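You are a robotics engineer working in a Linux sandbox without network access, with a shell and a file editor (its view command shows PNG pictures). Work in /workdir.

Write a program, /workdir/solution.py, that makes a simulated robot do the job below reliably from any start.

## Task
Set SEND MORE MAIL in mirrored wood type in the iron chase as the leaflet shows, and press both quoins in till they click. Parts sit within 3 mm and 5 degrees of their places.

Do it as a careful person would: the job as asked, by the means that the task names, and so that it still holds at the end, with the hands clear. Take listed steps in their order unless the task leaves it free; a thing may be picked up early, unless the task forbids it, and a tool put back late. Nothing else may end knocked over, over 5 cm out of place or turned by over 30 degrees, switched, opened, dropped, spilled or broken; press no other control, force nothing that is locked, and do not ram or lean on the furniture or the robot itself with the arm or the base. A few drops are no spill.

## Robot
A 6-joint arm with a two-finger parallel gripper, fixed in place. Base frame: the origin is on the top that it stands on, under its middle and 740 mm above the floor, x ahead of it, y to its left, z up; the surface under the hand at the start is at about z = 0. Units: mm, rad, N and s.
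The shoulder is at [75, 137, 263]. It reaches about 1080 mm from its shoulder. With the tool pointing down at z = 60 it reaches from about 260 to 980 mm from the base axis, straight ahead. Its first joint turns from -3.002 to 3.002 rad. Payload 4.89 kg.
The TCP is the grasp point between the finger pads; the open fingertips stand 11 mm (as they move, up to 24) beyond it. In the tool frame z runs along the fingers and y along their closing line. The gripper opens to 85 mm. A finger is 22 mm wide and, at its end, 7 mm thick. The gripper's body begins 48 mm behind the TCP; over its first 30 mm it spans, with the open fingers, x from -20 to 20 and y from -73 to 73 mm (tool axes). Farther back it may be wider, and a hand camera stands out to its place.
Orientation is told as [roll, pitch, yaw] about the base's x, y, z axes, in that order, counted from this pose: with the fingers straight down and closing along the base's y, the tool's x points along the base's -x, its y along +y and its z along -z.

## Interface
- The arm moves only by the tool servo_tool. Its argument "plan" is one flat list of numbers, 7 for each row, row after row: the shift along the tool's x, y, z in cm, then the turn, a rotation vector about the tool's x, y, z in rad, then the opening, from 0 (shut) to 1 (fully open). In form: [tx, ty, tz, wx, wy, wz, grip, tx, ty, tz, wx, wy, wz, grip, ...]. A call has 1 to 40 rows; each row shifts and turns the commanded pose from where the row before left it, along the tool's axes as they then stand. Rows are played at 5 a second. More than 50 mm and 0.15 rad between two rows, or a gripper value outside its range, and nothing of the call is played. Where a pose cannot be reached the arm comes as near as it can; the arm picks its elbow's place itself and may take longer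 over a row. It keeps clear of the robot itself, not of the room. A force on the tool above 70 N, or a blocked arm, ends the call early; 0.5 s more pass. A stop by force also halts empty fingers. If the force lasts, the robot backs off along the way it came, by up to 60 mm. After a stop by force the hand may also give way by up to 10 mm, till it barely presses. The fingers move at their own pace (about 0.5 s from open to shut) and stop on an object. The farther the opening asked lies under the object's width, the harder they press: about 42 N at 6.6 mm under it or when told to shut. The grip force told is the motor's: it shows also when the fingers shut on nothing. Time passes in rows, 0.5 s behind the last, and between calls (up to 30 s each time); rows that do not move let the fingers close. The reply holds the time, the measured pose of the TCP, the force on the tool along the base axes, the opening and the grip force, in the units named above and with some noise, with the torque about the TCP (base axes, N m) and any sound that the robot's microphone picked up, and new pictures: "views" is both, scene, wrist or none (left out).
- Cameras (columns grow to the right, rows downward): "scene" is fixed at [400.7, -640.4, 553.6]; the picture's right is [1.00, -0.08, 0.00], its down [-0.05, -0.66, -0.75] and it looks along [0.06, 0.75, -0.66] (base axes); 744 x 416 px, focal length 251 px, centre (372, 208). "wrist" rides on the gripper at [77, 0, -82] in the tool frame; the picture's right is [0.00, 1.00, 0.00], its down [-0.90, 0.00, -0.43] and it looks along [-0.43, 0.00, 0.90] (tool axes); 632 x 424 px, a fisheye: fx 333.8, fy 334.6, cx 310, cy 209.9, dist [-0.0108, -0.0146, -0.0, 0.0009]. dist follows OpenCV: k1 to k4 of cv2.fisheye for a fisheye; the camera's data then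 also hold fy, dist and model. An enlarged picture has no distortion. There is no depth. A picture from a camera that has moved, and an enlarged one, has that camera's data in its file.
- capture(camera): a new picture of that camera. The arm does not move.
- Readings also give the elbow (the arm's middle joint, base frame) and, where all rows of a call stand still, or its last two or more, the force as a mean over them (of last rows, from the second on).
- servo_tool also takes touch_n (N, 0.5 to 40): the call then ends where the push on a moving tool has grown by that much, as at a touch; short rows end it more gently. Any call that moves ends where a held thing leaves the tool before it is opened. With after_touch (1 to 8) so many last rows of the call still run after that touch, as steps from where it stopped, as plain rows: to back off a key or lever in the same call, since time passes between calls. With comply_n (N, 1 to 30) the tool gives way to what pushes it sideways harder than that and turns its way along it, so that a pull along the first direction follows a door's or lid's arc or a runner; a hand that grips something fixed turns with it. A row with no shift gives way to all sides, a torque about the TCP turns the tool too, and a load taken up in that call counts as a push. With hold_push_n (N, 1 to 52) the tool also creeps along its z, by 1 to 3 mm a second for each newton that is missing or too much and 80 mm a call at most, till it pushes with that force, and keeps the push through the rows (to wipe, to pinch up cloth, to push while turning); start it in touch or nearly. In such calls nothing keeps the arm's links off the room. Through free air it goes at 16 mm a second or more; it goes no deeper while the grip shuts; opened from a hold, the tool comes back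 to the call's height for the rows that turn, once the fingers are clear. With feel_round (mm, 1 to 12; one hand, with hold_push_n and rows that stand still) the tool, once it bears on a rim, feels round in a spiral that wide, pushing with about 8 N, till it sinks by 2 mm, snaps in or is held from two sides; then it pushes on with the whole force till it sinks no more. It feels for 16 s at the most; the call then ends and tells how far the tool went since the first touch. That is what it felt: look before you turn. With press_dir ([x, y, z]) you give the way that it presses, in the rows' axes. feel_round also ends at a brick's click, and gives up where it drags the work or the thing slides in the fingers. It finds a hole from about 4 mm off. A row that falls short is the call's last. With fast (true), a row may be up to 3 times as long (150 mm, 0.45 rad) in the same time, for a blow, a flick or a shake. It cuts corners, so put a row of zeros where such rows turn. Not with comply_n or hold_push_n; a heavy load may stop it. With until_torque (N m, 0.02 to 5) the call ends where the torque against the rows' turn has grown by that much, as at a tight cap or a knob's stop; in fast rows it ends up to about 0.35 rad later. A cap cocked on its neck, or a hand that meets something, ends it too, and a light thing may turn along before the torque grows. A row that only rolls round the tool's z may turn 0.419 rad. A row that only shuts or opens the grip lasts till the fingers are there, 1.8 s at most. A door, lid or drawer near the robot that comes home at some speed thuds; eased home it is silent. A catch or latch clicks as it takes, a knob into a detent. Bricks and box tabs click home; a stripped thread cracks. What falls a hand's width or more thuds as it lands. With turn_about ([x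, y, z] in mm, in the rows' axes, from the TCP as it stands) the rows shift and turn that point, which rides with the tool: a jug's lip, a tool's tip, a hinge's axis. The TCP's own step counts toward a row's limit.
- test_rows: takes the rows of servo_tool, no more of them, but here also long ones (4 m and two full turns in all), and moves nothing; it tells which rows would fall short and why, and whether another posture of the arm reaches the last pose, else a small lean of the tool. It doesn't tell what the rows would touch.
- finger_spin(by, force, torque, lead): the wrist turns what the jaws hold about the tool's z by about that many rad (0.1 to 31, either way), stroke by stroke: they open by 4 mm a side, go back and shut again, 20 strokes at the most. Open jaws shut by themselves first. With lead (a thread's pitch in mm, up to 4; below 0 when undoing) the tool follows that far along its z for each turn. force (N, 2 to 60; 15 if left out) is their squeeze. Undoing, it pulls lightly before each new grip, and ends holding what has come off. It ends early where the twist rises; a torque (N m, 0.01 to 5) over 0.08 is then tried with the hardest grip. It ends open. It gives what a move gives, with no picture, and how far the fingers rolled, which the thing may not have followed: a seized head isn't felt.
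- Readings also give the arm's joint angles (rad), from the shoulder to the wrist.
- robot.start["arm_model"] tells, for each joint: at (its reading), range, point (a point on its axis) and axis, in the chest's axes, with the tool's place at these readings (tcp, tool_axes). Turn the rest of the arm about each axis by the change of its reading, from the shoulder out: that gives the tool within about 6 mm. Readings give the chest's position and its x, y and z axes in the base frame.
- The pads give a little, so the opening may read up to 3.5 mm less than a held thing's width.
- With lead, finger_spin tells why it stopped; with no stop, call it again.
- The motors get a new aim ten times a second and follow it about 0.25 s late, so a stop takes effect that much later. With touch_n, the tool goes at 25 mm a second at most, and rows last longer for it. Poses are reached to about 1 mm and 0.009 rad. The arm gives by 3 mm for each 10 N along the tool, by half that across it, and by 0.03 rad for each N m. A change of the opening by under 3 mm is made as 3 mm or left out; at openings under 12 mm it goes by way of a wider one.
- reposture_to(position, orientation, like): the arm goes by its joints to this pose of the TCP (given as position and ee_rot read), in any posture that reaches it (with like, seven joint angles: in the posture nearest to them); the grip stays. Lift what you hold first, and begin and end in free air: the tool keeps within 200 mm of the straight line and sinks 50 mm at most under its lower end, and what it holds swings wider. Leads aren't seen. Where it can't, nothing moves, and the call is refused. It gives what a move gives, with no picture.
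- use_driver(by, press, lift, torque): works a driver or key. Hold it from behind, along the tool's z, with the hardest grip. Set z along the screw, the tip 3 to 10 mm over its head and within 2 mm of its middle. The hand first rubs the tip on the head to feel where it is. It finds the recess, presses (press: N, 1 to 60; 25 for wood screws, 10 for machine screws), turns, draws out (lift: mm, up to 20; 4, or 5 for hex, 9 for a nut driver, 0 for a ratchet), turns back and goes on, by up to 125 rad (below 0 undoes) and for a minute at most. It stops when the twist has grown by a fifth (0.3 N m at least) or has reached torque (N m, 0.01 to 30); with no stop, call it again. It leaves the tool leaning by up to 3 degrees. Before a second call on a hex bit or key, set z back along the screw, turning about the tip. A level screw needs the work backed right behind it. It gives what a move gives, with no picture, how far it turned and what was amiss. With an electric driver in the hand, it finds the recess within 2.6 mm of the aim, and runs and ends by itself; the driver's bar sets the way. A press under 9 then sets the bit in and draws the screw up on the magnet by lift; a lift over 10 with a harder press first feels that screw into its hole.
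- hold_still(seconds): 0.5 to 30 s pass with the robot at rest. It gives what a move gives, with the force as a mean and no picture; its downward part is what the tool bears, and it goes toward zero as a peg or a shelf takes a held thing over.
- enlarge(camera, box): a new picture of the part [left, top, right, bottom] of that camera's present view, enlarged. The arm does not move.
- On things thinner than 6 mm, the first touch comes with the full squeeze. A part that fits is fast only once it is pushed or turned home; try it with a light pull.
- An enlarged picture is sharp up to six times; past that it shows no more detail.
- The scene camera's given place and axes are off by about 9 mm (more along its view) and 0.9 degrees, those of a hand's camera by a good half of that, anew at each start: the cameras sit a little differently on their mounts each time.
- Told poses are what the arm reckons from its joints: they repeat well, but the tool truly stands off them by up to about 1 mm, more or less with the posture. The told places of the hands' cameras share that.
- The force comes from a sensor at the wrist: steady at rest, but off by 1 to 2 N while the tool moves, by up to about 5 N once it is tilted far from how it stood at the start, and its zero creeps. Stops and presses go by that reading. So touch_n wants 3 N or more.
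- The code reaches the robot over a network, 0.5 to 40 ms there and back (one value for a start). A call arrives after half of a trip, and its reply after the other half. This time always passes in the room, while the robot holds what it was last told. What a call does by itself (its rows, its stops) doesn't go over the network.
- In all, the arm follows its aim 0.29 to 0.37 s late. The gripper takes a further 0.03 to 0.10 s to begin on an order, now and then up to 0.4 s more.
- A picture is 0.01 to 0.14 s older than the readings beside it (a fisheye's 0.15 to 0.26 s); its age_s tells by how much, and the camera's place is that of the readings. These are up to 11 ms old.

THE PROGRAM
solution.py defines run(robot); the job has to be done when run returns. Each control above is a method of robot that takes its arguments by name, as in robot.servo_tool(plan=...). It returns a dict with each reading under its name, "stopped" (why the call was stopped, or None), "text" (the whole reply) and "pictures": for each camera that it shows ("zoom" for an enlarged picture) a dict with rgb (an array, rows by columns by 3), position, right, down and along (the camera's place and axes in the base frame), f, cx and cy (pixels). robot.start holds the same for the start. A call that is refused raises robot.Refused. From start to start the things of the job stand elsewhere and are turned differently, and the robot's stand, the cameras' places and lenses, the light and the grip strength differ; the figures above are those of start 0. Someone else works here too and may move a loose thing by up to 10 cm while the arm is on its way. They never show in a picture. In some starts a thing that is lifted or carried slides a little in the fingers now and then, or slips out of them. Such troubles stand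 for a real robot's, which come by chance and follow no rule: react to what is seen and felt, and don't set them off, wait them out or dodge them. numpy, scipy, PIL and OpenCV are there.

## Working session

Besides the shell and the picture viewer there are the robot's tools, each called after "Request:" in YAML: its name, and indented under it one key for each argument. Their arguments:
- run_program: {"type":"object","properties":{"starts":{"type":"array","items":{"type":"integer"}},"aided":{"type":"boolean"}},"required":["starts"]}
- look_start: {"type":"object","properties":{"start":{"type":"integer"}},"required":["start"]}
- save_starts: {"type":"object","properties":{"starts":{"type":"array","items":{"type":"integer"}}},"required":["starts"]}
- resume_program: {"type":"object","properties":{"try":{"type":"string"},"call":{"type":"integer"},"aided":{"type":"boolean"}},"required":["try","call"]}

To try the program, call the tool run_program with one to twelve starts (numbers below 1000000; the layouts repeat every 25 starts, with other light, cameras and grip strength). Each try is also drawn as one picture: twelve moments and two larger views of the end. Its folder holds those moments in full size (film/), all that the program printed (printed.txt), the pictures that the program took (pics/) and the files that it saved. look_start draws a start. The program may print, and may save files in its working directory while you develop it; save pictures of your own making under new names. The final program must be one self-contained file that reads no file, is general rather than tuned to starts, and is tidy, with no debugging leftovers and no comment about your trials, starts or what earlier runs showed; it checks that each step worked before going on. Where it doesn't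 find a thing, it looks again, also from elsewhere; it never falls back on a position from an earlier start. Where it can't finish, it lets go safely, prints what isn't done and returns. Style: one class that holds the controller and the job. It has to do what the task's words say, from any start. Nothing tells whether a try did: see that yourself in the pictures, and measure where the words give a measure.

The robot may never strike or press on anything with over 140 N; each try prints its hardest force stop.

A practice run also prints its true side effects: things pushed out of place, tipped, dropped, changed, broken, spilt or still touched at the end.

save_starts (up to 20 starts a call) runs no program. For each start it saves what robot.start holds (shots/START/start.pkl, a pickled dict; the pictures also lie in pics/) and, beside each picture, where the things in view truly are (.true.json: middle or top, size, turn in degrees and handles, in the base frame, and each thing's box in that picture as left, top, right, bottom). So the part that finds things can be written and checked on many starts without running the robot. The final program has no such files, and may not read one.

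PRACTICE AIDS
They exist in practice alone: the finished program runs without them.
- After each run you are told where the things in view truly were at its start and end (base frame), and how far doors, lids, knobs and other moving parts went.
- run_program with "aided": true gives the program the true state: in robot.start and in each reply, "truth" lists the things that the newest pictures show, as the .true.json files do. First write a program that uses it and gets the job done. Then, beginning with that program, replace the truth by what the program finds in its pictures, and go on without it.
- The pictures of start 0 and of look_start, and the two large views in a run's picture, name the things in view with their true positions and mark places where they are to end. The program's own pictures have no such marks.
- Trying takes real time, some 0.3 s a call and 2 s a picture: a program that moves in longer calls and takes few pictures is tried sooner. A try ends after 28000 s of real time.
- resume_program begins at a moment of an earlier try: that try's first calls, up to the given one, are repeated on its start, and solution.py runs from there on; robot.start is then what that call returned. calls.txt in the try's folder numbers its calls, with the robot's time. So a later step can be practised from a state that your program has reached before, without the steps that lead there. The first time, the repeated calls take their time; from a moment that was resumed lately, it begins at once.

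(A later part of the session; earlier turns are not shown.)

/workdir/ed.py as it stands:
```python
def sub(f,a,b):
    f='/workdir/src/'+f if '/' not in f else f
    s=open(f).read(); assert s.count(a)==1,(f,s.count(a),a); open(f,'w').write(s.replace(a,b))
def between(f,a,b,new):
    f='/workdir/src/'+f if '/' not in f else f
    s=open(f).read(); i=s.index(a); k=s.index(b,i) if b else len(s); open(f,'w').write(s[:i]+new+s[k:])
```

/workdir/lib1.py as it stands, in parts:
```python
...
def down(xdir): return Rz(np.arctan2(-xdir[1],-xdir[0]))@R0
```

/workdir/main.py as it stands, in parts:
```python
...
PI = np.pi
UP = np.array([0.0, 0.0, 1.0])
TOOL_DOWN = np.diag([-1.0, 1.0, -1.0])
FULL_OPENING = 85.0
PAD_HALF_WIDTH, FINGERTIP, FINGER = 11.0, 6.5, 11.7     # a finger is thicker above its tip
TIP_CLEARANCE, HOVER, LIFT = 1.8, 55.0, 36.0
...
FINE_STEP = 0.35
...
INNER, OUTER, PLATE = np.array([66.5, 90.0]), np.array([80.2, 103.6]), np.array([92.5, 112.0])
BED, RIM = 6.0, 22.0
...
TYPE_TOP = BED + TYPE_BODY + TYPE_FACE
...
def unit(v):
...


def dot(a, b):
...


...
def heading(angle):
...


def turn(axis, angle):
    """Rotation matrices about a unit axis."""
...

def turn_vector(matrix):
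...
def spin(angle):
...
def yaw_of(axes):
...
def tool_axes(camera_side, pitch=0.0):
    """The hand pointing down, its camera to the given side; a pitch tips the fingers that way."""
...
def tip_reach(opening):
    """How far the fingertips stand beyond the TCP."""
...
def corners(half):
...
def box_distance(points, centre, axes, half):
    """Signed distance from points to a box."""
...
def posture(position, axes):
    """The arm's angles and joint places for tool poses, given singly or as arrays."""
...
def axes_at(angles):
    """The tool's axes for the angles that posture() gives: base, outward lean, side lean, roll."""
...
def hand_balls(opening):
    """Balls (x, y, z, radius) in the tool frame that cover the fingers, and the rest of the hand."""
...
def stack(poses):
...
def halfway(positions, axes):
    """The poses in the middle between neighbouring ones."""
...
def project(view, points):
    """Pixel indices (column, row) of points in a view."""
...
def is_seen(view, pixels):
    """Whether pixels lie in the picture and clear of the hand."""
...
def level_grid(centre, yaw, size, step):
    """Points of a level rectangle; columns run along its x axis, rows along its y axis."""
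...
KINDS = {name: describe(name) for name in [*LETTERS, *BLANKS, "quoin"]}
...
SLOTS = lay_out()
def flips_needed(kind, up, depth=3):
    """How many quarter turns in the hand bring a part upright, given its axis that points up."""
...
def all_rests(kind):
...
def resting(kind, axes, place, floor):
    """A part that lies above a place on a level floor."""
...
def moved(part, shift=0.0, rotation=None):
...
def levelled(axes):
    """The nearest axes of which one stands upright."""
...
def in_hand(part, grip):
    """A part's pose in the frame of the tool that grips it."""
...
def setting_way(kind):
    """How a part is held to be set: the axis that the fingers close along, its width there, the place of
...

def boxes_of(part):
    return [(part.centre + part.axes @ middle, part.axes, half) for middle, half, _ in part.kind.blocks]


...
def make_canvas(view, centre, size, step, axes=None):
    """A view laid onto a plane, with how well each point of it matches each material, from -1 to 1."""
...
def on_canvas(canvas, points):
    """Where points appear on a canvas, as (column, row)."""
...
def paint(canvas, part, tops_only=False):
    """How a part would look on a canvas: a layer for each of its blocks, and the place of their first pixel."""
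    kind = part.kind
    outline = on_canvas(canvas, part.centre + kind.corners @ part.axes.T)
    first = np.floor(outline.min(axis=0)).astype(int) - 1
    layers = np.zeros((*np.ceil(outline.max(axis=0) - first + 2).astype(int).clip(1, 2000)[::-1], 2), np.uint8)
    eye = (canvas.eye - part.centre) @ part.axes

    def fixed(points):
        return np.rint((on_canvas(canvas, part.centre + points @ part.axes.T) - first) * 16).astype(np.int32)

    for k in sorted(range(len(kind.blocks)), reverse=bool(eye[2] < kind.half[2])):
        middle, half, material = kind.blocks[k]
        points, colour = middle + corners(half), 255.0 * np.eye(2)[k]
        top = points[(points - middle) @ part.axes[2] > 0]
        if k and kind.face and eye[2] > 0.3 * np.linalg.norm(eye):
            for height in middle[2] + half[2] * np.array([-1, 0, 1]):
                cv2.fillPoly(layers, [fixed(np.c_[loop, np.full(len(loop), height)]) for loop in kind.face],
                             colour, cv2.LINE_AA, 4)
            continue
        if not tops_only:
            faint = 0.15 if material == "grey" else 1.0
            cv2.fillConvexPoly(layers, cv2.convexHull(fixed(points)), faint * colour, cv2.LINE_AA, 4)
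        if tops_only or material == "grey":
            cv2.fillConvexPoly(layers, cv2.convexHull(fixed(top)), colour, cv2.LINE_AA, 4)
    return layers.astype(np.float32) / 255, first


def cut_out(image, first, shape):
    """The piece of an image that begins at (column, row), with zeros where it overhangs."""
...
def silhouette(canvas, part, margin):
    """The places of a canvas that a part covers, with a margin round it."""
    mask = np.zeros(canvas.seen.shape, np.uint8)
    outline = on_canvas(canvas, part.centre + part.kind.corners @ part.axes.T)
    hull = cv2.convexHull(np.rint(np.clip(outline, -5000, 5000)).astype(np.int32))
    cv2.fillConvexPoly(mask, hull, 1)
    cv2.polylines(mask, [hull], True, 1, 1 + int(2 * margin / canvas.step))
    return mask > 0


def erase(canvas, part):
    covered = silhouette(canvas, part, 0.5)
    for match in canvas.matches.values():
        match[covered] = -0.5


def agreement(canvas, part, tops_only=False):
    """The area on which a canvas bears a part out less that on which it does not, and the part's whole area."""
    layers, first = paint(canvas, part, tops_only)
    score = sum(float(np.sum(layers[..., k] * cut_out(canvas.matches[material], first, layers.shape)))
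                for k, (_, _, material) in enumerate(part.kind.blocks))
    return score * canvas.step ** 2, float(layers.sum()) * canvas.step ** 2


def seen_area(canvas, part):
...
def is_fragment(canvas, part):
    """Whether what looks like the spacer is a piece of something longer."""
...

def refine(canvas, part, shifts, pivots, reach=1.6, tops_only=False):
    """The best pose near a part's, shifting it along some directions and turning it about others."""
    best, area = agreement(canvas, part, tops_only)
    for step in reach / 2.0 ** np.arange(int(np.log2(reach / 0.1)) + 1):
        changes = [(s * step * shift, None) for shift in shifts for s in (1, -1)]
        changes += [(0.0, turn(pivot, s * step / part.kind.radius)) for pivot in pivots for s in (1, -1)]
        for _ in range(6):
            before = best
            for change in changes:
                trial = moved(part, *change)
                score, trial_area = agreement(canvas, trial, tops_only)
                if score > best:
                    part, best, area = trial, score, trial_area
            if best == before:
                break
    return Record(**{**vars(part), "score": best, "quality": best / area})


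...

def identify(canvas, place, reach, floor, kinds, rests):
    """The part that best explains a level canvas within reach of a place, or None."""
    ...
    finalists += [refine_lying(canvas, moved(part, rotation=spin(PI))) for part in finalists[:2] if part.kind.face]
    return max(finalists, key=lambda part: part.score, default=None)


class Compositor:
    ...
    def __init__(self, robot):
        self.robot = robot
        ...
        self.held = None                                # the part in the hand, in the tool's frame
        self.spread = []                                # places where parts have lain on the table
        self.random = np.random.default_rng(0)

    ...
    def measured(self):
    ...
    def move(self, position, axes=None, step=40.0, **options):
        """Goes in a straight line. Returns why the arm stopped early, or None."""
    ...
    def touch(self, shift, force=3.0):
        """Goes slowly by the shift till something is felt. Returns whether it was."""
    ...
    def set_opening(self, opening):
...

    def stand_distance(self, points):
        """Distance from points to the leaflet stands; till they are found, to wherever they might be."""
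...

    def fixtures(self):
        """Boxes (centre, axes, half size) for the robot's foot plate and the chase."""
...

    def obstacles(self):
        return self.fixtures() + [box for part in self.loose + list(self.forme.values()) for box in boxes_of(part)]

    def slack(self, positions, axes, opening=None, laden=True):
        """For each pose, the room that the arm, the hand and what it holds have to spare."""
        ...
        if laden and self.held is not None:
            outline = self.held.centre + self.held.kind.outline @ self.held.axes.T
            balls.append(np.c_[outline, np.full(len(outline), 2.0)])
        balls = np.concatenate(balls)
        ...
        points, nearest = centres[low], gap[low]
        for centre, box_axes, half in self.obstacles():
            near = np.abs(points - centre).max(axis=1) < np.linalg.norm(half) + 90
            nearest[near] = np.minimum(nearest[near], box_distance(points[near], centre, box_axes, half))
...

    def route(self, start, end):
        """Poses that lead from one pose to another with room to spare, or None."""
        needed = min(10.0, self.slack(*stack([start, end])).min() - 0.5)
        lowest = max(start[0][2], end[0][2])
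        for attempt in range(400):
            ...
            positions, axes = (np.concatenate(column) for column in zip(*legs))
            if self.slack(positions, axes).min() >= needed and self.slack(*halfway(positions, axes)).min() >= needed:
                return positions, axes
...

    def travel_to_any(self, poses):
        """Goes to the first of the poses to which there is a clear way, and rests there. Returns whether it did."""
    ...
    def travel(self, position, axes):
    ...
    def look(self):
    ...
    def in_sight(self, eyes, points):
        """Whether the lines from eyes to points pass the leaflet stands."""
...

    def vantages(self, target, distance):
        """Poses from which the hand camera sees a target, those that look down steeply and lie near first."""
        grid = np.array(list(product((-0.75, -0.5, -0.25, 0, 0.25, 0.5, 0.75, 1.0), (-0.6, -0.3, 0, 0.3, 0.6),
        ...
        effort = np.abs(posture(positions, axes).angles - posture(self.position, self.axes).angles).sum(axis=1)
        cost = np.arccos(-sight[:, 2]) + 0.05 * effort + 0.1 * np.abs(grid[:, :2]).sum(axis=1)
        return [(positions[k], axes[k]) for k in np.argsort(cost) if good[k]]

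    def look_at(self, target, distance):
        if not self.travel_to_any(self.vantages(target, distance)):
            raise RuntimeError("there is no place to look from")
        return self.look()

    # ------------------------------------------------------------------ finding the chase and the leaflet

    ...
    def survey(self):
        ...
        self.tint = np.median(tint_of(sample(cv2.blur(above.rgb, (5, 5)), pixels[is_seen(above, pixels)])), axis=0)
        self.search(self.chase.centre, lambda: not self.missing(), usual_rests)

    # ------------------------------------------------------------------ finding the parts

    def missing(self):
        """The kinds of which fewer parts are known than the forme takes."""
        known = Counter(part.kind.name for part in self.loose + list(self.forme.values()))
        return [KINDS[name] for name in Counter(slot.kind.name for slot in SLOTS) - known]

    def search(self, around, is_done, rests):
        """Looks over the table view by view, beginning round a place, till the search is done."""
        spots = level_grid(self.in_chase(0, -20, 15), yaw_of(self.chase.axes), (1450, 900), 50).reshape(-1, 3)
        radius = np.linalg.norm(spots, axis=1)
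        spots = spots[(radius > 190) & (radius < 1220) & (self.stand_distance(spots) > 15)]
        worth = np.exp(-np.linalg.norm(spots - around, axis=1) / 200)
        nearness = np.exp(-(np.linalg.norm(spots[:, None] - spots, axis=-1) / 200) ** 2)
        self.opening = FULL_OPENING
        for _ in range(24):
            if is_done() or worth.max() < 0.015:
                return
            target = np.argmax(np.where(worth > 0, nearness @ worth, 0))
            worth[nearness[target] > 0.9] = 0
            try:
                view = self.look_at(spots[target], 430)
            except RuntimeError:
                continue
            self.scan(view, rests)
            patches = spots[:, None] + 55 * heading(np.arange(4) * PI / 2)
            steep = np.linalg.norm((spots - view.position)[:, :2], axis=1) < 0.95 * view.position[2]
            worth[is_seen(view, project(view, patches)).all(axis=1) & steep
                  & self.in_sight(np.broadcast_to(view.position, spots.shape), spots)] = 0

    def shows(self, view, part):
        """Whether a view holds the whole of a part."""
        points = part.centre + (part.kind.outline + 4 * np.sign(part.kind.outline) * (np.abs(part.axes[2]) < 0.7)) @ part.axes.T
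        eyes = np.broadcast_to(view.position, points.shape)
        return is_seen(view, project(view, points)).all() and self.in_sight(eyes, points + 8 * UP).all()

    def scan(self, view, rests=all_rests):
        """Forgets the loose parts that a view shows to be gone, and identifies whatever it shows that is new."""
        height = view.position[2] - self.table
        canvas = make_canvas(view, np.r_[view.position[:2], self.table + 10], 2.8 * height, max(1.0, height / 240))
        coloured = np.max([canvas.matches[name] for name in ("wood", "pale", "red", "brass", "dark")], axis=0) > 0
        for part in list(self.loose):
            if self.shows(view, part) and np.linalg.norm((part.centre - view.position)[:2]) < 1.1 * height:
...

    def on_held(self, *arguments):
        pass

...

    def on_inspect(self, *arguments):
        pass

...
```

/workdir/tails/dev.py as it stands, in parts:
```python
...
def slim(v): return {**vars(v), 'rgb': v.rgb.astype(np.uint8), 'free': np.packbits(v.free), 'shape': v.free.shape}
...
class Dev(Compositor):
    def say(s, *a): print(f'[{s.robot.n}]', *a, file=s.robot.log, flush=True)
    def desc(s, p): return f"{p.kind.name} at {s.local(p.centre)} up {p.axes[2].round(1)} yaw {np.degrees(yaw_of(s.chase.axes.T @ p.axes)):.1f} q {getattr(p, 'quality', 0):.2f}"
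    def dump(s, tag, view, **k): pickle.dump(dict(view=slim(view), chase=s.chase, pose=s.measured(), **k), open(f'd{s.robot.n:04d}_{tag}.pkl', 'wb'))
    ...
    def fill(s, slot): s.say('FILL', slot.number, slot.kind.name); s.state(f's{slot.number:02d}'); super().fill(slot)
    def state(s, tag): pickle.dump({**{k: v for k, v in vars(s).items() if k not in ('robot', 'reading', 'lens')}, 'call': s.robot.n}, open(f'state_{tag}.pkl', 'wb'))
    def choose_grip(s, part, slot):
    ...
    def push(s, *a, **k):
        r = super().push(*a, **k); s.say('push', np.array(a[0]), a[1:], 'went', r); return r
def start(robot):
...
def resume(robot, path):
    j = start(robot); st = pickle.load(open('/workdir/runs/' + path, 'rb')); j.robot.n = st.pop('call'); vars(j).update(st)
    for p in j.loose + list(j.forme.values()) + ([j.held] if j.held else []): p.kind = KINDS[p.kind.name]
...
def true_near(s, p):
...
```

```bash
cd /workdir; cp -r src src_ctx3; cat > /tmp/e1.py <<'EOF'
import sys; sys.path.insert(0,'/workdir')
from ed import *
# ---- parts / vision
between('25_parts.py','def erase(','def agreement(','''def erase(canvas, part):
    """Takes out of a canvas what a known part accounts for."""
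    layers, first = paint(canvas, part)
    explained = np.zeros(canvas.seen.shape, bool)
    for k, (_, _, material) in enumerate(part.kind.blocks):
        layer = cv2.dilate(cut_out(np.ascontiguousarray(layers[..., k]), -first, canvas.seen.shape), np.ones((7, 7)))
        explained |= (layer > 0.1) & (canvas.matches[material] > -0.2)
    for match in canvas.matches.values():
        match[explained] = -0.2


''')
between('25_parts.py','def refine(','def identify(','''def rated(canvases, part, tops_only=False):
    """A part with its score on some canvases, and the share of the best possible score that this is."""
    score, area = np.sum([agreement(canvas, part, tops_only) for canvas in canvases], axis=0)
    return Record(**{**vars(part), "score": score, "quality": score / max(area, 1.0)})


def best_of(parts):
    return max(filter(None, parts), key=lambda part: part.score, default=None)


def refine(canvases, part, shifts, pivots, reach=1.6, tops_only=False):
    """The best pose near a part's, shifting it along some directions and turning it about others."""
    part = rated(canvases, part, tops_only)
    for step in reach / 2.0 ** np.arange(int(np.log2(reach / 0.1)) + 1):
        changes = [(s * step * shift, None) for shift in shifts for s in (1, -1)]
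        levers = [np.linalg.norm(np.cross(part.kind.corners, pivot @ part.axes), axis=1).max() for pivot in pivots]
        changes += [(0.0, turn(pivot, s * step / lever)) for pivot, lever in zip(pivots, levers) for s in (1, -1)]
        for _ in range(6):
            before = part
            for change in changes:
                part = best_of([part, rated(canvases, moved(part, *change), tops_only)])
            if part is before:
                break
    return part


def refine_lying(canvas, part, reach=1.6, tops_only=False):
    level = levelled(part.axes).T[np.argsort(np.abs(part.axes[2]))[:2]]
    return refine([canvas], part, level, [UP], reach, tops_only)


def fit_freely(canvases, place, kind, floors):
    """The pose, level or not, that explains canvases seen from several sides best; or None."""
    guesses = [identify(canvas, place, 22.0, floor, [kind], lambda _: [rest])
               for canvas, floor, rest in product(canvases, (floors[0], floors[0] + 12), all_rests(kind))]
    guesses = sorted((rated(canvases, guess) for guess in guesses if guess), key=lambda guess: -guess.score)
    distinct = []
    for guess in guesses:
        if all(np.trace(guess.axes.T @ other.axes) < 2.9 for other in distinct):
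            distinct.append(guess)
    found = best_of(refine(canvases, guess, np.eye(3), guess.axes.T, 6.4) for guess in distinct[:8])
    if found is None:
        return None
    found = refine(canvases, found, found.axes.T, found.axes.T, 3.2)
    level = levelled(found.axes)
    lying = best_of(refine(canvases, resting(kind, level, found.centre, floor), np.eye(3)[:2], [UP]) for floor in floors)
    return lying if lying.quality > found.quality - 0.05 else Record(**vars(found), askew=True)


''')
sub('25_parts.py','''    return max(finalists, key=lambda part: part.score, default=None)''','''    return best_of(finalists)''')
sub('25_parts.py','''def boxes_of(part):''','''def points_of(part):
    return part.centre + part.kind.corners @ part.axes.T


def outline_of(part):
    return part.centre + part.kind.outline @ part.axes.T


def is_askew(part):
    return getattr(part, "askew", False)


def boxes_of(part):''')
sub('25_parts.py','outline = on_canvas(canvas, part.centre + kind.corners @ part.axes.T)\n    first','outline = on_canvas(canvas, points_of(part))\n    first')
sub('25_parts.py','outline = on_canvas(canvas, part.centre + part.kind.corners @ part.axes.T)','outline = on_canvas(canvas, points_of(part))')

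# ---- class
sub('30_class.py','''        self.spread = []  ''','''        self.lost = None                                # a part that has gone astray, as it was last known
        self.shunned = []                               # places where a part could not be laid down
        self.spread = []  ''')
sub('30_class.py','''            outline = self.held.centre + self.held.kind.outline @ self.held.axes.T
            balls.append(np.c_[outline, np.full(len(outline), 2.0)])''','''            balls.append(np.c_[outline_of(self.held), np.full(len(self.held.kind.outline), 2.0)])''')
sub('30_class.py','''    def obstacles(self):
        return self.fixtures() + [box for part in self.loose + list(self.forme.values()) for box in boxes_of(part)]

    def slack(self, positions, axes, opening=None, laden=True):''','''    def known(self):
        return self.loose + list(self.forme.values())

    def obstacles(self, but=None):
        return self.fixtures() + [box for part in self.known() if part is not but for box in boxes_of(part)]

    def slack(self, positions, axes, opening=None, laden=True, but=None):''')
sub('30_class.py','''in self.obstacles():
            near''','''in self.obstacles(but):
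            near''')
sub('30_class.py','''        needed = min(10.0, self.slack(*stack([start, end])).min() - 0.5)
        lowest''','''        def is_clear(positions, axes):
            away = np.minimum(*(np.linalg.norm(positions - pose[0], axis=1) for pose in (start, end)))
            return (self.slack(positions, axes) >= np.maximum(needed, np.minimum(needed + away / 8, 2.0))).all()

        needed = min(10.0, self.slack(*stack([start, end])).min() - 0.5)
        lowest''')
sub('30_class.py','''            if self.slack(positions, axes).min() >= needed and self.slack(*halfway(positions, axes)).min() >= needed:''','''            if is_clear(positions, axes) and is_clear(*halfway(positions, axes)):''')

# ---- survey
sub('40_survey.py','''    def vantages(self, target, distance):
        """Poses from which the hand camera sees a target, those that look down steeply and lie near first."""''','''    def vantages(self, target, distance, way=-UP):
        """Poses from which the hand camera sees a target, those that look the given way and lie near first."""''')
sub('40_survey.py','''np.arccos(-sight[:, 2]) + 0.05''','''np.arccos(np.clip(sight @ way, -1, 1)) + 0.05''')
sub('40_survey.py','''        self.search(self.chase.centre, lambda: not self.missing(), usual_rests)
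''','''        for view in self.table_views(self.chase.centre):
            for place, half in self.patches(view):
                self.examine(place, half)
            if not self.missing():
                return
''')
between('40_survey.py','''    def missing(self):''',None,'''    def missing(self):
        """The kinds of which fewer parts are known than the forme takes."""
        known = Counter(part.kind.name for part in self.known())
        return [KINDS[name] for name in Counter(slot.kind.name for slot in SLOTS) - known]

    def table_views(self, around):
        """Looks over the table view by view, beginning round a place."""
        spots = level_grid(self.in_chase(0, -20, 15), yaw_of(self.chase.axes), (1450, 900), 50).reshape(-1, 3)
        radius = np.linalg.norm(spots, axis=1)
        spots = spots[(radius > 190) & (radius < 1220) & (self.stand_distance(spots) > 15)]
        worth = np.exp(-np.linalg.norm(spots - around, axis=1) / 200)
        nearness = np.exp(-(np.linalg.norm(spots[:, None] - spots, axis=-1) / 200) ** 2)
        self.opening = FULL_OPENING
        for _ in range(24):
            if worth.max() < 0.015:
                return
            target = np.argmax(np.where(worth > 0, nearness @ worth, 0))
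            worth[nearness[target] > 0.9] = 0
            if self.travel_to_any(self.vantages(spots[target], 430)):
                view = self.look()
                yield view
                patches = spots[:, None] + 55 * heading(np.arange(4) * PI / 2)
                steep = np.linalg.norm((spots - view.position)[:, :2], axis=1) < 0.95 * view.position[2]
                worth[is_seen(view, project(view, patches)).all(axis=1) & steep
                      & self.in_sight(np.broadcast_to(view.position, spots.shape), spots)] = 0

    def shows(self, view, part):
        """Whether a view holds the whole of a part."""
        points = outline_of(part) + 4 * np.sign(part.kind.outline) * (np.abs(part.axes[2]) < 0.7) @ part.axes.T
        eyes = np.broadcast_to(view.position, points.shape)
        return is_seen(view, project(view, points)).all() and self.in_sight(eyes, points + 8 * UP).all()

    def patches(self, view):
        """Forgets the loose parts that a view shows to be gone. Returns the middles and half sizes of the
        coloured patches in it that no known part accounts for."""
        height = view.position[2] - self.table
        canvas = make_canvas(view, np.r_[view.position[:2], self.table + 10], 2.8 * height, max(1.0, height / 240))
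        coloured = np.max([canvas.matches[name] for name in ("wood", "pale", "red", "brass", "dark")], axis=0) > 0
        for part in self.loose:
            if self.shows(view, part) and np.linalg.norm((part.centre - view.position)[:2]) < 1.1 * height:
                covered = silhouette(canvas, part, 0)
                if (coloured & covered).sum() < (0.08 if part.kind.name == "quoin" else 0.4) * covered.sum():
                    self.forget(part)
        new = coloured & self.searchable(canvas)
        for part in self.known():
            new &= ~silhouette(canvas, part, 3 + height / 120)
        new = cv2.morphologyEx(new.astype(np.uint8), cv2.MORPH_OPEN, np.ones((int(5 / canvas.step),) * 2))
        blobs = cv2.connectedComponentsWithStats(new)[2][1:]
        blobs = blobs[(blobs[:, 4] * canvas.step ** 2 > 70) & (blobs[:, 4] * canvas.step ** 2 < 9000)]
        firsts, sizes = (np.c_[blobs[:, k:k + 2], np.zeros(len(blobs))] * canvas.step for k in (0, 2))
        return list(zip(canvas.corner + firsts + sizes / 2, sizes / 2))

    def searchable(self, canvas):
        """The places of a canvas where parts may lie: on the table and not behind the leaflet."""
        span = (np.arange(len(canvas.seen)) * canvas.step)[4::8]
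        points = canvas.corner + span[:, None] * [1, 0, 0] + span[:, None, None] * np.array([0, 1, 0])
        local = self.local(points)
        clear = self.in_sight(np.broadcast_to(canvas.eye, points.shape), points + 8 * UP) & (local[..., 1] < 480)
        clear &= np.linalg.norm((points - canvas.eye)[..., :2], axis=-1) < 1.4 * canvas.eye[2]
        in_chase = (np.abs(local[..., :2]) < PLATE + 12).all(axis=-1)
        clear, in_chase = (cv2.resize(mask.astype(np.uint8), canvas.seen.shape) > 0 for mask in (clear, in_chase))
        top = ((canvas.matches["table"] > 0.3) | in_chase) & clear
        _, labels, blobs, _ = cv2.connectedComponentsWithStats(cv2.erode(top.astype(np.uint8), np.ones((5, 5))))
        table = np.zeros(top.shape, np.uint8)
        if len(blobs) > 1:
            largest = labels == 1 + blobs[1:, 4].argmax()
            cv2.fillConvexPoly(table, cv2.convexHull(cv2.findNonZero(largest.astype(np.uint8))), 1)
        return clear & (table > 0) & ~(in_chase & (canvas.matches["dark"] > 0) & (canvas.matches["grey"] > -1))

    def close_up(self, place, reach):
        """An enlarged view round a place, and its canvas without the parts that are known."""
        view = self.zoom(place + corners([reach, reach, 0]), 32)
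        canvas = make_canvas(view, place, 2 * reach + 90, FINE_STEP)
        near = [part for part in self.known() if np.linalg.norm(part.centre - place) < part.kind.radius + reach + 60]
        for part, found in [(part, refine_lying(canvas, part, 0.4 if part in self.loose else 0.1)) for part in near]:
            if found.score > 0.4 * seen_area(canvas, found):
                erase(canvas, found)
        return view, canvas

    def floor_at(self, place):
        return self.table + BED * (np.abs(self.local(place)[:2]) < OUTER).all()

    def examine(self, place, half):
        """Identifies the parts that lie in a patch of the table as they were laid out."""
        view, canvas = self.close_up(place, half.max())
        for _ in range(3):
            part = identify(canvas, place, max(18.0, half.max() - 8), self.floor_at(place), KINDS.values(), usual_rests)
            if part is None or part.quality < 0.5:
                return
            if self.shows(view, part) and not is_fragment(canvas, part):
                self.note(part)
            erase(canvas, part)

    def look_for(self, kind, around):
        """Searches for a part that may lie any way up, beginning round a place."""
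        studied = []
        for view in self.table_views(around):
            guesses = []
            for place, half in [(np.r_[around[:2], self.table + 10], np.full(3, 40.0))] * (not studied) + self.patches(view):
                _, canvas = self.close_up(place, half.max())
                guess, other = (identify(canvas, place, max(18.0, half.max() - 8), self.floor_at(place), *choices)
                                for choices in (([kind], all_rests), (KINDS.values(), usual_rests)))
                if other and other.kind is not kind and other.quality > 0.7 and best_of([guess, other]) is other:
                    self.note(other)
                elif guess and guess.quality > 0.25:
                    guesses.append(guess)
            for guess in sorted(guesses, key=lambda guess: -guess.score)[:3]:
                if all(np.linalg.norm(guess.centre - place) > 20 for place in studied):
                    studied.append(guess.centre)
                    if self.study(guess):
                        return
            studied.append(np.full(3, np.inf))

    def study(self, guess):
        """Finds how a part lies from views from three sides. Returns whether it is there."""
        place, radius, canvases = np.r_[guess.centre[:2], self.table + 14], guess.kind.radius, []
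        for side in heading(yaw_of(self.chase.axes) + np.radians([90, 210, 330])):
            if self.travel_to_any(self.vantages(place, 190 + radius, unit(0.5 * side - UP))):
                canvases.append(self.close_up(place, radius)[1])
        part = fit_freely(canvases, place, guess.kind, [self.floor_at(place)]) if len(canvases) > 1 else None
        self.on_study(canvases, guess, part)
        if part is not None and part.quality > 0.4:
            self.note(part)
            return True
        return False

    def on_study(self, *arguments):
        pass

    def forget(self, part):
        self.loose = [other for other in self.loose if other is not part]

    def note(self, part):
        """Takes a part into the list of loose ones, in place of any that it overlaps."""
        inner = part.centre + 0.7 * np.vstack([part.kind.outline, np.zeros(3)]) @ part.axes.T
        self.loose = [other for other in self.loose if box_distance(inner, *boxes_of(other)[0]).min() > 0] + [part]
        self.spread.append(part.centre[:2])

    def lose(self, part, reason):
        """Gives up what is known of a part, so that it is looked for anew."""
        self.forget(part)
        self.lost = part
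        raise RuntimeError(f"the {part.kind.name} {reason}")

    def look_again(self, part):
        """The part as it lies now, seen from close by."""
        canvas = make_canvas(self.zoom(points_of(part), 14), part.centre, 2 * part.kind.radius + 70, FINE_STEP)
        found = refine_lying(canvas, part, reach=3.2)
        if part.kind.face and part.axes[2, 2] > 0.9 and len(part.kind.alike) == 1:
            found = best_of([found, refine_lying(canvas, moved(found, rotation=spin(PI)), 0.8)])
        if found.score < 0.5 * seen_area(canvas, found) or np.linalg.norm(found.centre - part.centre) > 12:
            self.lose(part, "is no longer where it was")
        self.forget(part)
        self.note(found)
        return found
''')
sub('40_survey.py','''    def look_at(self, target, distance):
        if not self.travel_to_any(self.vantages(target, distance)):
            raise RuntimeError("there is no place to look from")
        return self.look()

''','')
sub('40_survey.py','''0.4 if part in self.loose else 0.1''','''0.8''')
sub('30_class.py','''    def stand_distance(self, points):''','''    def local(self, points):
        return (points - self.chase.centre) @ self.chase.axes

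    def stand_distance(self, points):''')
EOF
python3 /tmp/e1.py
cat > src/50_handle.py <<'EOF'

    # ------------------------------------------------------------------ choosing grips

    def approachable(self, grips):
        """Those of the grips that the open hand can reach and lift from, the best first."""
        kept = []
        for opening in {grip.opening for grip in grips}:
            group = [grip for grip in grips if grip.opening == opening]
            positions, axes = stack([(grip.position, grip.axes) for grip in group])
            fingers = axes[..., 2]
            room = np.min([self.slack(positions + shift, axes, opening, laden=False) - needed for shift, needed in
                           ((0, 0), (-20 * fingers, 0), (-HOVER * fingers, 3), (LIFT * UP, 1))], axis=0)
            effort = np.abs(posture(positions, axes).angles[:, 3] - posture(self.position, self.axes).angles[3])
            kept += [(grip.cost + 0.03 * roll, grip) for grip, spare, roll in zip(group, room, effort) if spare >= 0]
        return [grip for _, grip in sorted(kept, key=lambda entry: entry[0])]

    def setting_grips(self, part, slot):
        """The upright grips by which a part can go straight into its slot."""
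        way, grips = setting_way(slot.kind), []
        for alike, sign, spare in product(part.kind.alike, (1, -1), (14, 7)):
            axes = part.axes @ alike
            if axes[2, 2] > 0.9:
                local = tool_axes(sign * np.eye(3)[1 - way.closing])
                offset = way.tips + tip_reach(way.width) * UP
                end = self.in_chase(*(slot.centre + offset + [0, -way.short, 26])), self.chase.axes @ local
                grips.append(Record(position=part.centre + axes @ offset, axes=axes @ local, width=way.width,
                                    opening=max(way.width, 2 * part.kind.half[way.closing]) + spare,
                                    part_axes=axes, cost=1 / spare, end=end, end_pitch=0.0))
        if not grips:
            return []
        ends = stack([grip.end for grip in grips])
        starts = stack([(grip.position, grip.axes) for grip in grips])
        room = np.minimum(self.slack(*ends, way.width + 6, laden=False, but=part),
                          30 + self.slack(ends[0] - 26 * UP, ends[1], 0.0, laden=False))
        for grip, roll in zip(grips, np.abs(posture(*ends).angles - posture(*starts).angles)[:, 3]):
            grip.cost += 0.03 * roll
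        return self.approachable([grip for grip, spare in zip(grips, room) if spare > 0])

    def shifting_grips(self, part, flip):
        """Grips by which a part can be laid down elsewhere, as it lies or a quarter turn nearer to upright."""
        kind, grips = part.kind, []
        level = levelled(part.axes)
        floor, top = np.sort(points_of(part)[:, 2])[[0, -1]]
        pad = np.array([(x, 0, -back) for x in np.linspace(-10, 10, 9) for back in np.arange(1.0, 30, 2.5)])
        pitches = np.radians([45, 55, 62, 38, -38] if flip else [0, 12, 25, 38, 50, 60, -15, -30])
        for closing, sign, pitch in product(range(4 - len(kind.blocks)), (1, -1), pitches):
            width = 2 * kind.half[closing]
            if abs(part.axes[2, closing]) > 0.5 or width > 60:
                continue
            side = unit(np.cross(UP, sign * part.axes[:, closing]))
            axes = tool_axes(side, pitch)
            end_pitch = pitch - flip * np.sign(pitch) * PI / 2 + turn_vector(level @ part.axes.T) @ axes[:, 1]
            up = part.axes.T @ axes @ tool_axes(side, end_pitch)[2]
            if flip and flips_needed(kind, up) >= flips_needed(kind, level[2]):
                continue
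            balls = np.concatenate(hand_balls(width))
            length = np.abs(side @ part.axes) @ kind.half
            heights = floor + TIP_CLEARANCE + PAD_HALF_WIDTH * abs(np.sin(pitch)) + np.array([0, 4, 8])
            if top - floor > 60 or is_askew(part):
                heights = np.r_[heights, part.centre[2] + np.array([-8, -3, 2, 10, 30])]
            for along, tip_height in product(np.linspace(-length, length, 9 if length > 30 else 13), heights):
                tip = np.r_[(part.centre + along * side)[:2], tip_height]
                touching = (tip + pad @ axes.T - part.centre) @ part.axes
                touching = touching[(np.abs(touching) < kind.half).all(axis=1)]
                position = tip - tip_reach(width) * axes[:, 2]
                clearance = ((position + balls[:, :3] @ axes.T - part.centre) @ part.axes @ up - balls[:, 3]).min()
                if len(touching) >= 5 and clearance > (kind.corners @ up).min() + TIP_CLEARANCE - 0.4:
                    cost = (6 / len(touching) + np.linalg.norm(touching.mean(axis=0)) / 50 + 0.6 * (pitch < 0)
                            + 0.8 * max(abs(pitch), abs(end_pitch)))
                    grips += [Record(position=position, axes=axes, width=width, opening=width + spare,
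                                     part_axes=part.axes, end_pitch=end_pitch, cost=cost + 3 / spare)
                              for spare in (14, 8)]
        return self.approachable(grips)

    def next_grips(self, part, slot):
        """The grips that bring a part that lies level nearer to being set."""
        if flips_needed(part.kind, part.axes[2]):
            return self.shifting_grips(part, flip=True)
        return self.setting_grips(part, slot)

    def landing(self, held, grip, slot):
        """A hand pose that lays a held part on a free spot of the table from where it can go on, or None."""
        outline = cv2.convexHull(np.float32(self.spread + [self.chase.centre[:2]]))
        spots = level_grid(self.chase.centre, yaw_of(self.chase.axes), (1000, 700), 35).reshape(-1, 3)
        spots = spots[[cv2.pointPolygonTest(outline, (x, y), True) > 10 for x, y, _ in spots]]
        room = np.min([box_distance(spots, *box) for box in self.obstacles()] + [self.stand_distance(spots)]
                      + [np.linalg.norm(spots - place, axis=1) - 60 for place in self.shunned], axis=0)
        cost = (np.linalg.norm(spots - grip.position, axis=1) / 6 + np.linalg.norm(spots - self.chase.centre, axis=1) / 6
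                + np.abs(np.linalg.norm(spots, axis=1) - 640) / 3 - 2 * room.clip(max=110))
        axes = np.array([tool_axes(heading(yaw), grip.end_pitch) for yaw in np.arange(16) * PI / 8])
        for spot in [spots[k] for k in np.argsort(cost) if room[k] > 35][:25]:
            lying = [resting(held.kind, levelled(tool @ held.axes), spot, self.table) for tool in axes]
            positions = np.array([part.centre for part in lying]) - axes @ held.centre
            spare = np.min([self.slack(positions + shift, axes, grip.width + 14, laden=False) - needed
                            for shift, needed in ((6 * UP, 5), (-HOVER * axes[..., 2], 8), (LIFT * UP, 8))], axis=0)
            angles = posture(positions, axes).angles
            effort = np.abs(angles - posture(grip.position, grip.axes).angles).sum(axis=1) + np.abs(angles[:, 2])
            for k in [k for k in np.argsort(effort) if spare[k] > 0][:5]:
                if self.clearance(outline_of(lying[k])) > 15 and self.next_grips(lying[k], slot):
                    return positions[k], axes[k]
        return None

    def clearance(self, points, but=None):
        """How near a set of points, or each of several sets, comes to anything on the table."""
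        distances = [box_distance(points, *box) for box in self.obstacles(but)] + [self.stand_distance(points)]
        return np.min(distances, axis=(0, -1))

    def choose_grip(self, part, slot):
        """The grip to take a part by, with the pose to lay it down in unless it can go straight into its slot."""
        upright = not flips_needed(part.kind, levelled(part.axes)[2])
        for grip in self.setting_grips(part, slot)[:1] if upright and not is_askew(part) else []:
            return Record(**vars(grip), landing=None)
        for flip in (True, False)[upright:]:
            for grip in self.shifting_grips(part, flip)[:12:4]:
                others, self.loose = self.loose, [other for other in self.loose if other is not part]
                landing = self.landing(in_hand(part, grip), grip, slot)
                self.loose = others
                if landing is not None:
                    return Record(**vars(grip), landing=landing)
        return None

    # ------------------------------------------------------------------ handling parts

    def pick(self, part, grip):
        """Goes over a part, looks at it again, and lifts it. Returns whether the grip still suited it."""
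        self.opening = grip.opening
        self.travel(grip.position - HOVER * grip.axes[:, 2], grip.axes)
        found = self.look_again(part)
        rotation = found.axes @ part.axes.T
        position, axes = found.centre + rotation @ (grip.position - part.centre), rotation @ grip.axes
        if np.linalg.norm(turn_vector(rotation)) > 0.3 or self.slack(position[None], axes[None])[0] < -2:
            return False
        self.move(position - 27 * axes[:, 2], axes)
        if self.move(position, step=5.0, touch_n=5.0):
            self.lose(found, "or something beside it was in the way of the fingers")
        self.set_opening(max(grip.width - 9, 0.0))
        self.rest(2)
        if not -3.5 < self.reading["opening"] - grip.width < 1.5:
            self.set_opening(grip.opening)
            self.lose(found, "was not gripped properly")
        self.forget(found)
        position, axes = self.measured()
        self.held = Record(kind=part.kind, centre=(found.centre - position) @ axes * [1, 0, 1],
                           axes=grip.axes.T @ grip.part_axes, opening=self.reading["opening"], grip=grip)
        self.move(self.position + LIFT * UP, step=15.0)
        self.check_held()
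        return True

    def held_part(self):
        """Where the held part is in the room."""
        position, axes = self.measured()
        return Record(kind=self.held.kind, centre=position + axes @ self.held.centre, axes=axes @ self.held.axes)

    def check_held(self):
        if self.held is not None and self.reading["opening"] < self.held.opening - 3:
            part, self.held = self.held_part(), None
            self.lose(part, "slipped out of the fingers")

    def release(self, spare):
        """Opens the fingers by a little. Returns the part, as it was held."""
        self.check_held()
        part, opening = self.held_part(), self.held.opening + spare
        self.held = None
        self.set_opening(opening)
        self.rest(2)
        return part

    def lay_down(self, position, axes):
        """Lays the held part on the table and draws the hand back."""
        self.travel(position + LIFT * UP, axes)
        self.check_held()
        if self.move(position + 9 * UP, step=5.0, touch_n=4.0):
            self.shunned.append(self.held_part().centre * [1, 1, 0])
            raise RuntimeError(f"something was in the way of the {self.held.kind.name}")
        self.touch(-12 * UP)
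        part = self.release(14)
        self.note(resting(part.kind, levelled(part.axes), part.centre, self.table))
        self.move(self.position - HOVER * self.axes[:, 2], step=15.0)

    def dragging_pose(self, part, shift):
        """A pose in which the shut fingertips lie on a part's top and can take it along by a shift, or None."""
        normal = part.axes[:, np.abs(part.axes[2]).argmax()]
        normal = normal * np.sign(normal[2])
        top = part.centre + normal * ((points_of(part) - part.centre) @ normal).max()
        base = posture(top, TOOL_DOWN).angles[0]
        grid = np.array(list(product([base], (0, 0.25, -0.25, 0.5, 0.75, 1.0), [0], np.linspace(-2.8, 2.8, 15))))
        axes, fingers = axes_at(grid), hand_balls(0.0)[0]
        balls = fingers[:, :3] @ axes.transpose(0, 2, 1) - fingers[:, 3:] * UP
        lowest = balls[..., 2] < balls[..., 2].min(axis=1, keepdims=True) + 0.5
        contacts = (balls * lowest[..., None]).sum(axis=1) / lowest.sum(axis=1, keepdims=True)
        effort = 5 * np.abs(grid[:, 1]) + 0.1 * np.abs(grid[:, 3] - posture(self.position, self.axes).angles[3])
        for ahead in (0.0, 5.0):
            positions = top + ahead * unit(shift) - contacts
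            room = np.min([self.slack(positions + offset, axes, 0.0, but=part) for offset in
                           (UP, UP + shift / 2, UP + shift, LIFT * UP, LIFT * UP + shift)], axis=0)
            if room.max() > 0:
                best = np.argmin(np.where(room > 0, effort - 0.2 * room.clip(max=5), np.inf))
                return positions[best], axes[best]
        return None

    def drag(self, pose, shift):
        """Rests the shut fingertips lightly on a part, and slides it along under them."""
        self.opening = 0.0
        self.travel(pose[0] + LIFT * UP, pose[1])
        if self.move(pose[0] + 7 * UP, step=5.0, touch_n=3.0) or self.touch(-12 * UP):
            self.move(self.position - UP)
            self.move(self.position + shift, step=4.0, touch_n=6.0)
        self.move(self.position + (LIFT + 15) * UP)

    def drag_free(self, part, slot):
        """Slides a part that cannot be gripped where it lies to where it has more room, or is nearer."""
        shifts = np.concatenate([length * heading(yaw_of(self.chase.axes) + np.arange(16) * PI / 8)
                                 for length in (12, 22, 40, 70, 110)])
        outline = outline_of(part)
        outline[:, 2] = outline[:, 2].clip(min=outline[:, 2].min() + 4)
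        room = self.clearance(outline + (np.linspace(0, 1, 9)[:, None, None] * shifts)[:, :, None], but=part)
        beyond = (np.abs(np.linalg.norm(part.centre + shifts, axis=1) - 620) - 200).clip(0)
        cost = np.linalg.norm(shifts, axis=1) / 8 + beyond / 3 - room[-1].clip(max=30)
        order = [k for k in np.argsort(cost) if room[1:, k].min() > min(room[0, k] - 0.5, 3)]
        for k in order[:12]:
            pose = self.dragging_pose(part, shifts[k])
            if pose is not None:
                self.drag(pose, shifts[k])
                self.forget(part)
                self.note(moved(part, shifts[k]))
                if is_askew(part):
                    self.lose(self.loose[-1], "has to be looked at anew")
                return self.look_again(self.loose[-1])
        self.lose(part, "can be neither gripped nor slid")
EOF
cat > src/60_set.py <<'EOF'

    # ------------------------------------------------------------------ setting parts in the chase

    def hold_at(self, x, y, bottom):
        """Where the hand has to be for the held part to be above a place in the chase."""
        return self.in_chase(x, y, bottom + self.held.kind.half[2]) - self.axes @ self.held.centre

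    def carry_to(self, x, y, axes):
        """Carries the held part to above a place in the chase, round what is set rather than over it."""
        place = self.in_chase(x, y, TYPE_TOP + 12 + self.held.kind.half[2]) - axes @ self.held.centre
        start = self.local(self.held_part().centre)
        if self.forme and start[1] > y + 30 and abs(start[0]) > OUTER[0]:
            beside = np.sign(start[0]) * (INNER[0] + self.held.kind.radius)
            self.travel_to_any([(place + (beside - x) * self.chase.axes[:, 0], axes)])
            self.check_held()
        self.travel(place, axes)
        self.check_held()

    def push(self, start, way, distance, tips, opening=0.0, sideways=False):
        """Pushes in the chase with a finger's back, or with both fingers' sides, from a place for the leading face.

        Returns how far the face had gone when it met resistance, or None.
        """
        lead = PAD_HALF_WIDTH if sideways else opening / 2 + FINGERTIP
        along = self.chase.axes @ [*way, 0]
        position = self.in_chase(*start, tips + tip_reach(opening)) - lead * along
        above = position + (TYPE_TOP + 8 - tips) * UP
        choices = np.array([tool_axes(sign * (along if sideways else np.cross(UP, along))) for sign in (1, -1)])
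        room = np.minimum(*(self.slack(np.tile(place, (2, 1)), choices, opening)
                            for place in (above, above + distance * along)))
        effort = np.abs(posture(np.tile(above, (2, 1)), choices).angles - posture(self.position, self.axes).angles)
        self.opening = opening
        self.travel(above, choices[np.argmax(room.clip(max=4) - 0.3 * effort[:, 3])])
        went = None
        if not self.move(position, step=4.0, touch_n=4.0):
            if self.move(self.position + distance * along, step=2.0, touch_n=4.0):
                went = dot(self.measured()[0] - position, along)
            self.move(self.position - 3 * along)
        self.move(np.r_[self.position[:2], above[2]])
        return went

    def push_up(self, slot):
        """Pushes a part towards the head of the chase. Returns how far short of its slot it stopped, or None."""
        kind = slot.kind
        x, y, _ = self.local(self.forme[slot.number].centre)
        bump = (FINGER - FINGERTIP) * bool(kind.face)       # type stands high enough to meet the finger's thick part
        start = max(y - kind.half[1] - bump - 3, FINGERTIP + 2 - INNER[1])
        distance = slot.centre[1] - kind.half[1] - bump - start
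        if kind.name == "reglet":
            went = self.push((x, start - 1), (0, 1), distance + 7, BED + 2, opening=60.0, sideways=True)
            return None if went is None else distance + 1 - went
        x = np.clip(x, PAD_HALF_WIDTH + 2.5 - INNER[0], INNER[0] - PAD_HALF_WIDTH - 2.5)
        went = self.push((x, start), (0, 1), distance + 6, RIM - 4.7, opening=44.0 * ("strip" in kind.name))
        return None if went is None else distance - went

    def close_line(self, slot):
        """Pushes the line that ends in a slot together, with one finger inside the chase's wall."""
        self.push((FINGERTIP + 1.5 - INNER[0], slot.centre[1]), (1, 0), 18, RIM - 4.7, opening=44.0)

    def set_in_line(self, slot, axes):
        """Lowers the held part at the foot of the chase, and stands it short of its slot against its neighbour."""
        x, y = slot.centre[0] - 6, slot.centre[1] - setting_way(slot.kind).short
        self.carry_to(x, min(y, -43.0), axes)
        self.move(self.position - (TYPE_TOP + 7 - BED) * UP, step=5.0, touch_n=3.0) or self.touch(-8 * UP)
        self.check_held()
        if self.local(self.held_part().centre)[2] > slot.centre[2] + 8:
            raise RuntimeError(f"the {slot.kind.name} does not go down to the bed")
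        self.move(self.position + 1.5 * UP)
        short = y - self.local(self.held_part().centre)[1]
        if short > 1 and self.move(self.position + short * self.chase.axes[:, 1], step=5.0, touch_n=5.0):
            self.check_held()
            raise RuntimeError(f"something is in the way of the {slot.kind.name}")
        self.touch(14 * self.chase.axes[:, 0])
        return self.release(5)

    def set_in_gap(self, slot, axes):
        """Lowers the held part into its gap as far as the fingers can go, feeling for the way, and lets it down."""
        way, name = setting_way(slot.kind), slot.kind.name
        x, y = slot.centre[0] - 1.0 * (name == "side strip"), slot.centre[1] - way.short
        depth = max(RIM + 0.7 - way.tips[2] - slot.kind.half[2], BED + 0.5)
        self.carry_to(x, y, axes)
        for aside in (0, -1, 1, -2, 2, -3, 3):
            place = (x, y + aside) if name == "quoin" else (x + aside, y)
            self.move(self.hold_at(*place, TYPE_TOP + 8))
            self.move(self.hold_at(*place, TYPE_TOP + 2 if name == "side strip" else RIM + 4))
            self.move(self.hold_at(*place, depth), step=2.0, touch_n=3.0)
            self.check_held()
            if self.local(self.held_part().centre)[2] - slot.kind.half[2] < depth + 5:
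                return self.release(4)
            self.move(self.position + 8 * UP)
        raise RuntimeError(f"the {name} does not go into its gap")

    def inspect(self, slot):
        """Looks at a slot from above. Returns the part that is there, or None."""
        expected = Record(kind=slot.kind, centre=self.in_chase(*slot.centre), axes=self.chase.axes)
        distance = 120 + 1.2 * slot.kind.radius
        near = expected.centre + (distance - 82) * UP - 55 * self.axes[:, 0], self.axes
        suits = self.axes[2, 2] < -0.99 and self.slack(*stack([near]))[0] > 5
        if not self.travel_to_any([near] if suits else self.vantages(expected.centre, distance + 30)):
            raise RuntimeError("there is no place to look into the chase from")
        view = self.zoom(points_of(expected), 20)
        canvas = make_canvas(view, expected.centre + 8 * UP, 2 * slot.kind.radius + 60, FINE_STEP,
                             self.chase.axes @ spin(0.3))
        found = refine_lying(canvas, expected, reach=3.2, tops_only=True)
        self.on_inspect(view, canvas, expected, found)
        return found if found.quality > 0.45 else None

    def on_inspect(self, *arguments):
        pass

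    def settle(self, slot, short=0.0):
        """Makes sure that a part sits in its slot, and nudges it there. One that will not go counts as astray."""
        for tolerance in (1.6, 1.9, 2.2, 2.6):
            part = self.inspect(slot)
            if part is None:
                break
            self.forme[slot.number] = part
            x, y, _ = self.local(part.centre) - slot.centre + [1.0 * (slot.kind.name == "side strip"), 0, 0]
            straight = abs(yaw_of(self.chase.axes.T @ part.axes)) < 0.03 * tolerance
            if max(abs(x), -y - 0.5, short) < tolerance and straight:
                return
            shift = self.chase.axes[:, 0] * (np.sign(-x) * (slot.kind.name != "quoin") - x)
            pose = self.dragging_pose(part, shift) if abs(x) >= tolerance else None
            if pose is not None:
                self.drag(pose, shift)
            if slot.kind.name != "quoin":
                short = self.push_up(slot) or 0.0
        self.lose(self.forme.pop(slot.number), "does not sit in its slot")

    def set_part(self, slot):
        """Sets the held part in its slot."""
        name, axes = slot.kind.name, self.held.grip.end[1]
        part = self.set_in_gap(slot, axes) if name == "quoin" or "strip" in name else self.set_in_line(slot, axes)
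        self.forme[slot.number] = resting(part.kind, levelled(part.axes), part.centre, self.table + BED)
        self.move(np.r_[self.position[:2], self.table + TYPE_TOP + 10 + tip_reach(0)], step=10.0)
        self.settle(slot, 0.0 if name == "quoin" else self.push_up(slot) or 0.0)

    # ------------------------------------------------------------------ the job

    def advance(self, slot):
        """Takes the next step towards filling a slot."""
        parts = [part for part in self.loose if part.kind is slot.kind]
        if self.held is not None:
            landing = self.landing(self.held, self.held.grip, slot)
            if landing is None:
                raise RuntimeError(f"there is no room to lay the {slot.kind.name} down")
            self.lay_down(*landing)
        elif self.lost is not None:
            lost, self.lost = self.lost, None
            self.look_for(lost.kind, lost.centre)
        elif not parts:
            self.look_for(slot.kind, self.chase.centre)
        else:
            grip = self.choose_grip(parts[-1], slot)
            if grip is None:
                self.drag_free(parts[-1], slot)
            elif self.pick(parts[-1], grip):
                self.set_part(slot) if grip.landing is None else self.lay_down(*grip.landing)

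    def get_clear(self):
        """Lifts the hand out of whatever it is among, and takes note if it has lost its part."""
        self.rest(3)
        try:
            self.check_held()
        except RuntimeError:
            pass
        for _ in range(4):
            if self.slack(self.position[None], self.axes[None])[0] > 8 or self.position[2] > self.table + 130:
                break
            self.move(self.position + 20 * (UP if self.held else unit(UP - self.axes[:, 2])), step=10.0)

    def fill(self, slot):
        """Fetches a part for a slot, turns it upright if need be, and sets it."""
        for _ in range(24):
            if slot.number in self.forme:
                return
            try:
                self.advance(slot)
            except RuntimeError as trouble:
                self.on_trouble(trouble)
                self.get_clear()
        raise RuntimeError(f"the {slot.kind.name} could not be set")

    def on_trouble(self, trouble):
        pass

    def compose(self):
        """Sets all parts in the leaflet's order."""
        for slot in SLOTS:
            self.fill(slot)
            if slot.number in (3, 8, 14):
                self.close_line(slot)
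EOF
python3 - <<'EOF'
import sys; sys.path.insert(0,'/workdir')
from ed import *
f='/workdir/tails/dev.py'
between(f,"    def on_held(","    def on_inspect(","""    def on_trouble(s, t): s.say('TROUBLE', t); print(s.robot.n, t)
    def on_study(s, canvases, guess, part):
        s.say('STUDY', s.desc(guess), '->', part and s.desc(part), part and is_askew(part), part and s.true_near(part))
        pickle.dump(dict(views=[slim(v) for v in s.zooms[-len(canvases):]], guess=guess, part=part, known=s.known(), chase=s.chase, table=s.table), open(f'd{s.robot.n:04d}_study.pkl', 'wb'))
    zooms = ()
    def zoom(s, *a): v = super().zoom(*a); s.zooms = (*s.zooms[-3:], v); return v
    def drag(s, pose, shift): s.say('DRAG', s.local(pose[0]), shift @ s.chase.axes, np.degrees(posture(*pose).angles)); super().drag(pose, shift)
    def push_up(s, slot): r = super().push_up(slot); s.say('short', r and round(r, 1)); return r
""")
sub(f,"('robot', 'reading', 'lens')","('robot', 'reading', 'lens', 'zooms')")
sub(f,"r = super().push(*a, **k); s.say('push', np.array(a[0]), a[1:], 'went', r); return r","r = super().push(*a, **k); a[1][0] and s.say('push', np.array(a[0]), 'went', r); return r")
EOF
cat > tails/x.py <<'EOF'
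def run(robot):
    j = resume(robot, '015_start0/state_survey.pkl'); t = _time.time()
    slot = SLOTS[17]
    j.loose.sort(key=lambda p: p.kind.name == 'quoin' and j.local(p.centre)[0] < 200)
    j.fill(SLOTS[16])
    j.fill(slot); p = j.forme[17]; print(j.desc(p), j.true_near(p))
    j.opening = 0.0; j.travel(p.centre + 60 * UP, j.axes); j.move(p.centre + (15 + 24 + 5) * UP); j.touch(-9 * UP)
    for k in range(22):
        j.move(j.position - 1.2 * UP); j.rest(2); r = j.reading
        print(round(r['position'][2] - 24.1, 1), r['ft_force'], [l for l in r['text'].split('\n') if 'sound' in l or 'click' in l], r.get('sound'))
        if abs(r['ft_force'][2]) > 50: break
    j.move(j.position + 30 * UP); j.inspect(slot)
EOF
sed -i 's/    j.fill(SLOTS\[16\])//' tails/x.py
./build.sh tails/x.py; python3 -m pyflakes main.py 2>/dev/null | head; python3 t7.py runs/018_start1/state_survey.pkl 2>&1 | cut -c1-150 | tail -30
```

```text
runs/018_start1/state_survey.pkl
0 S [-463.9  -57.4   10. ] r 553.0 ang [-63.1   0.    0.   39.8] op 56.0 tip [0.  0.  1.5] end None 0.0s route 45 0.0
1 E [-392.   -10.2   10. ] r 513.0 ang [-56.    0.    0.  -14.4] op 56.0 tip [-1.  -0.   1.5] end None 0.0s route 17 0.0
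2 N [-257.2 -174.3   10. ] r 706.0 ang [-40.8   0.    0.  102.7] op 56.0 tip [0.  0.  1.5] end None 0.0s route 12 0.0
3 D [  66.9 -186.4   10. ] r 874.0 ang [-16.2   0.    0.   96.2] op 56.0 tip [0.  0.  1.5] end None 0.0s route 9 0.0
Traceback (most recent call last):
  File "/workdir/t7.py", line 7, in <module>
    t = time.time(); g = j.choose_grip(part, slot); dt = time.time()-t
                         ~~~~~~~~~~~~~^^^^^^^^^^^^
  File "/workdir/main.py", line 1421, in choose_grip
    landing = self.landing(in_hand(part, grip), grip, slot)
  File "/workdir/main.py", line 1392, in landing
    + [np.linalg.norm(spots - place, axis=1) - 60 for place in self.shunned], axis=0)
                                                               ^^^^^^^^^^^^
AttributeError: 'Compositor' object has no attribute 'shunned'
```

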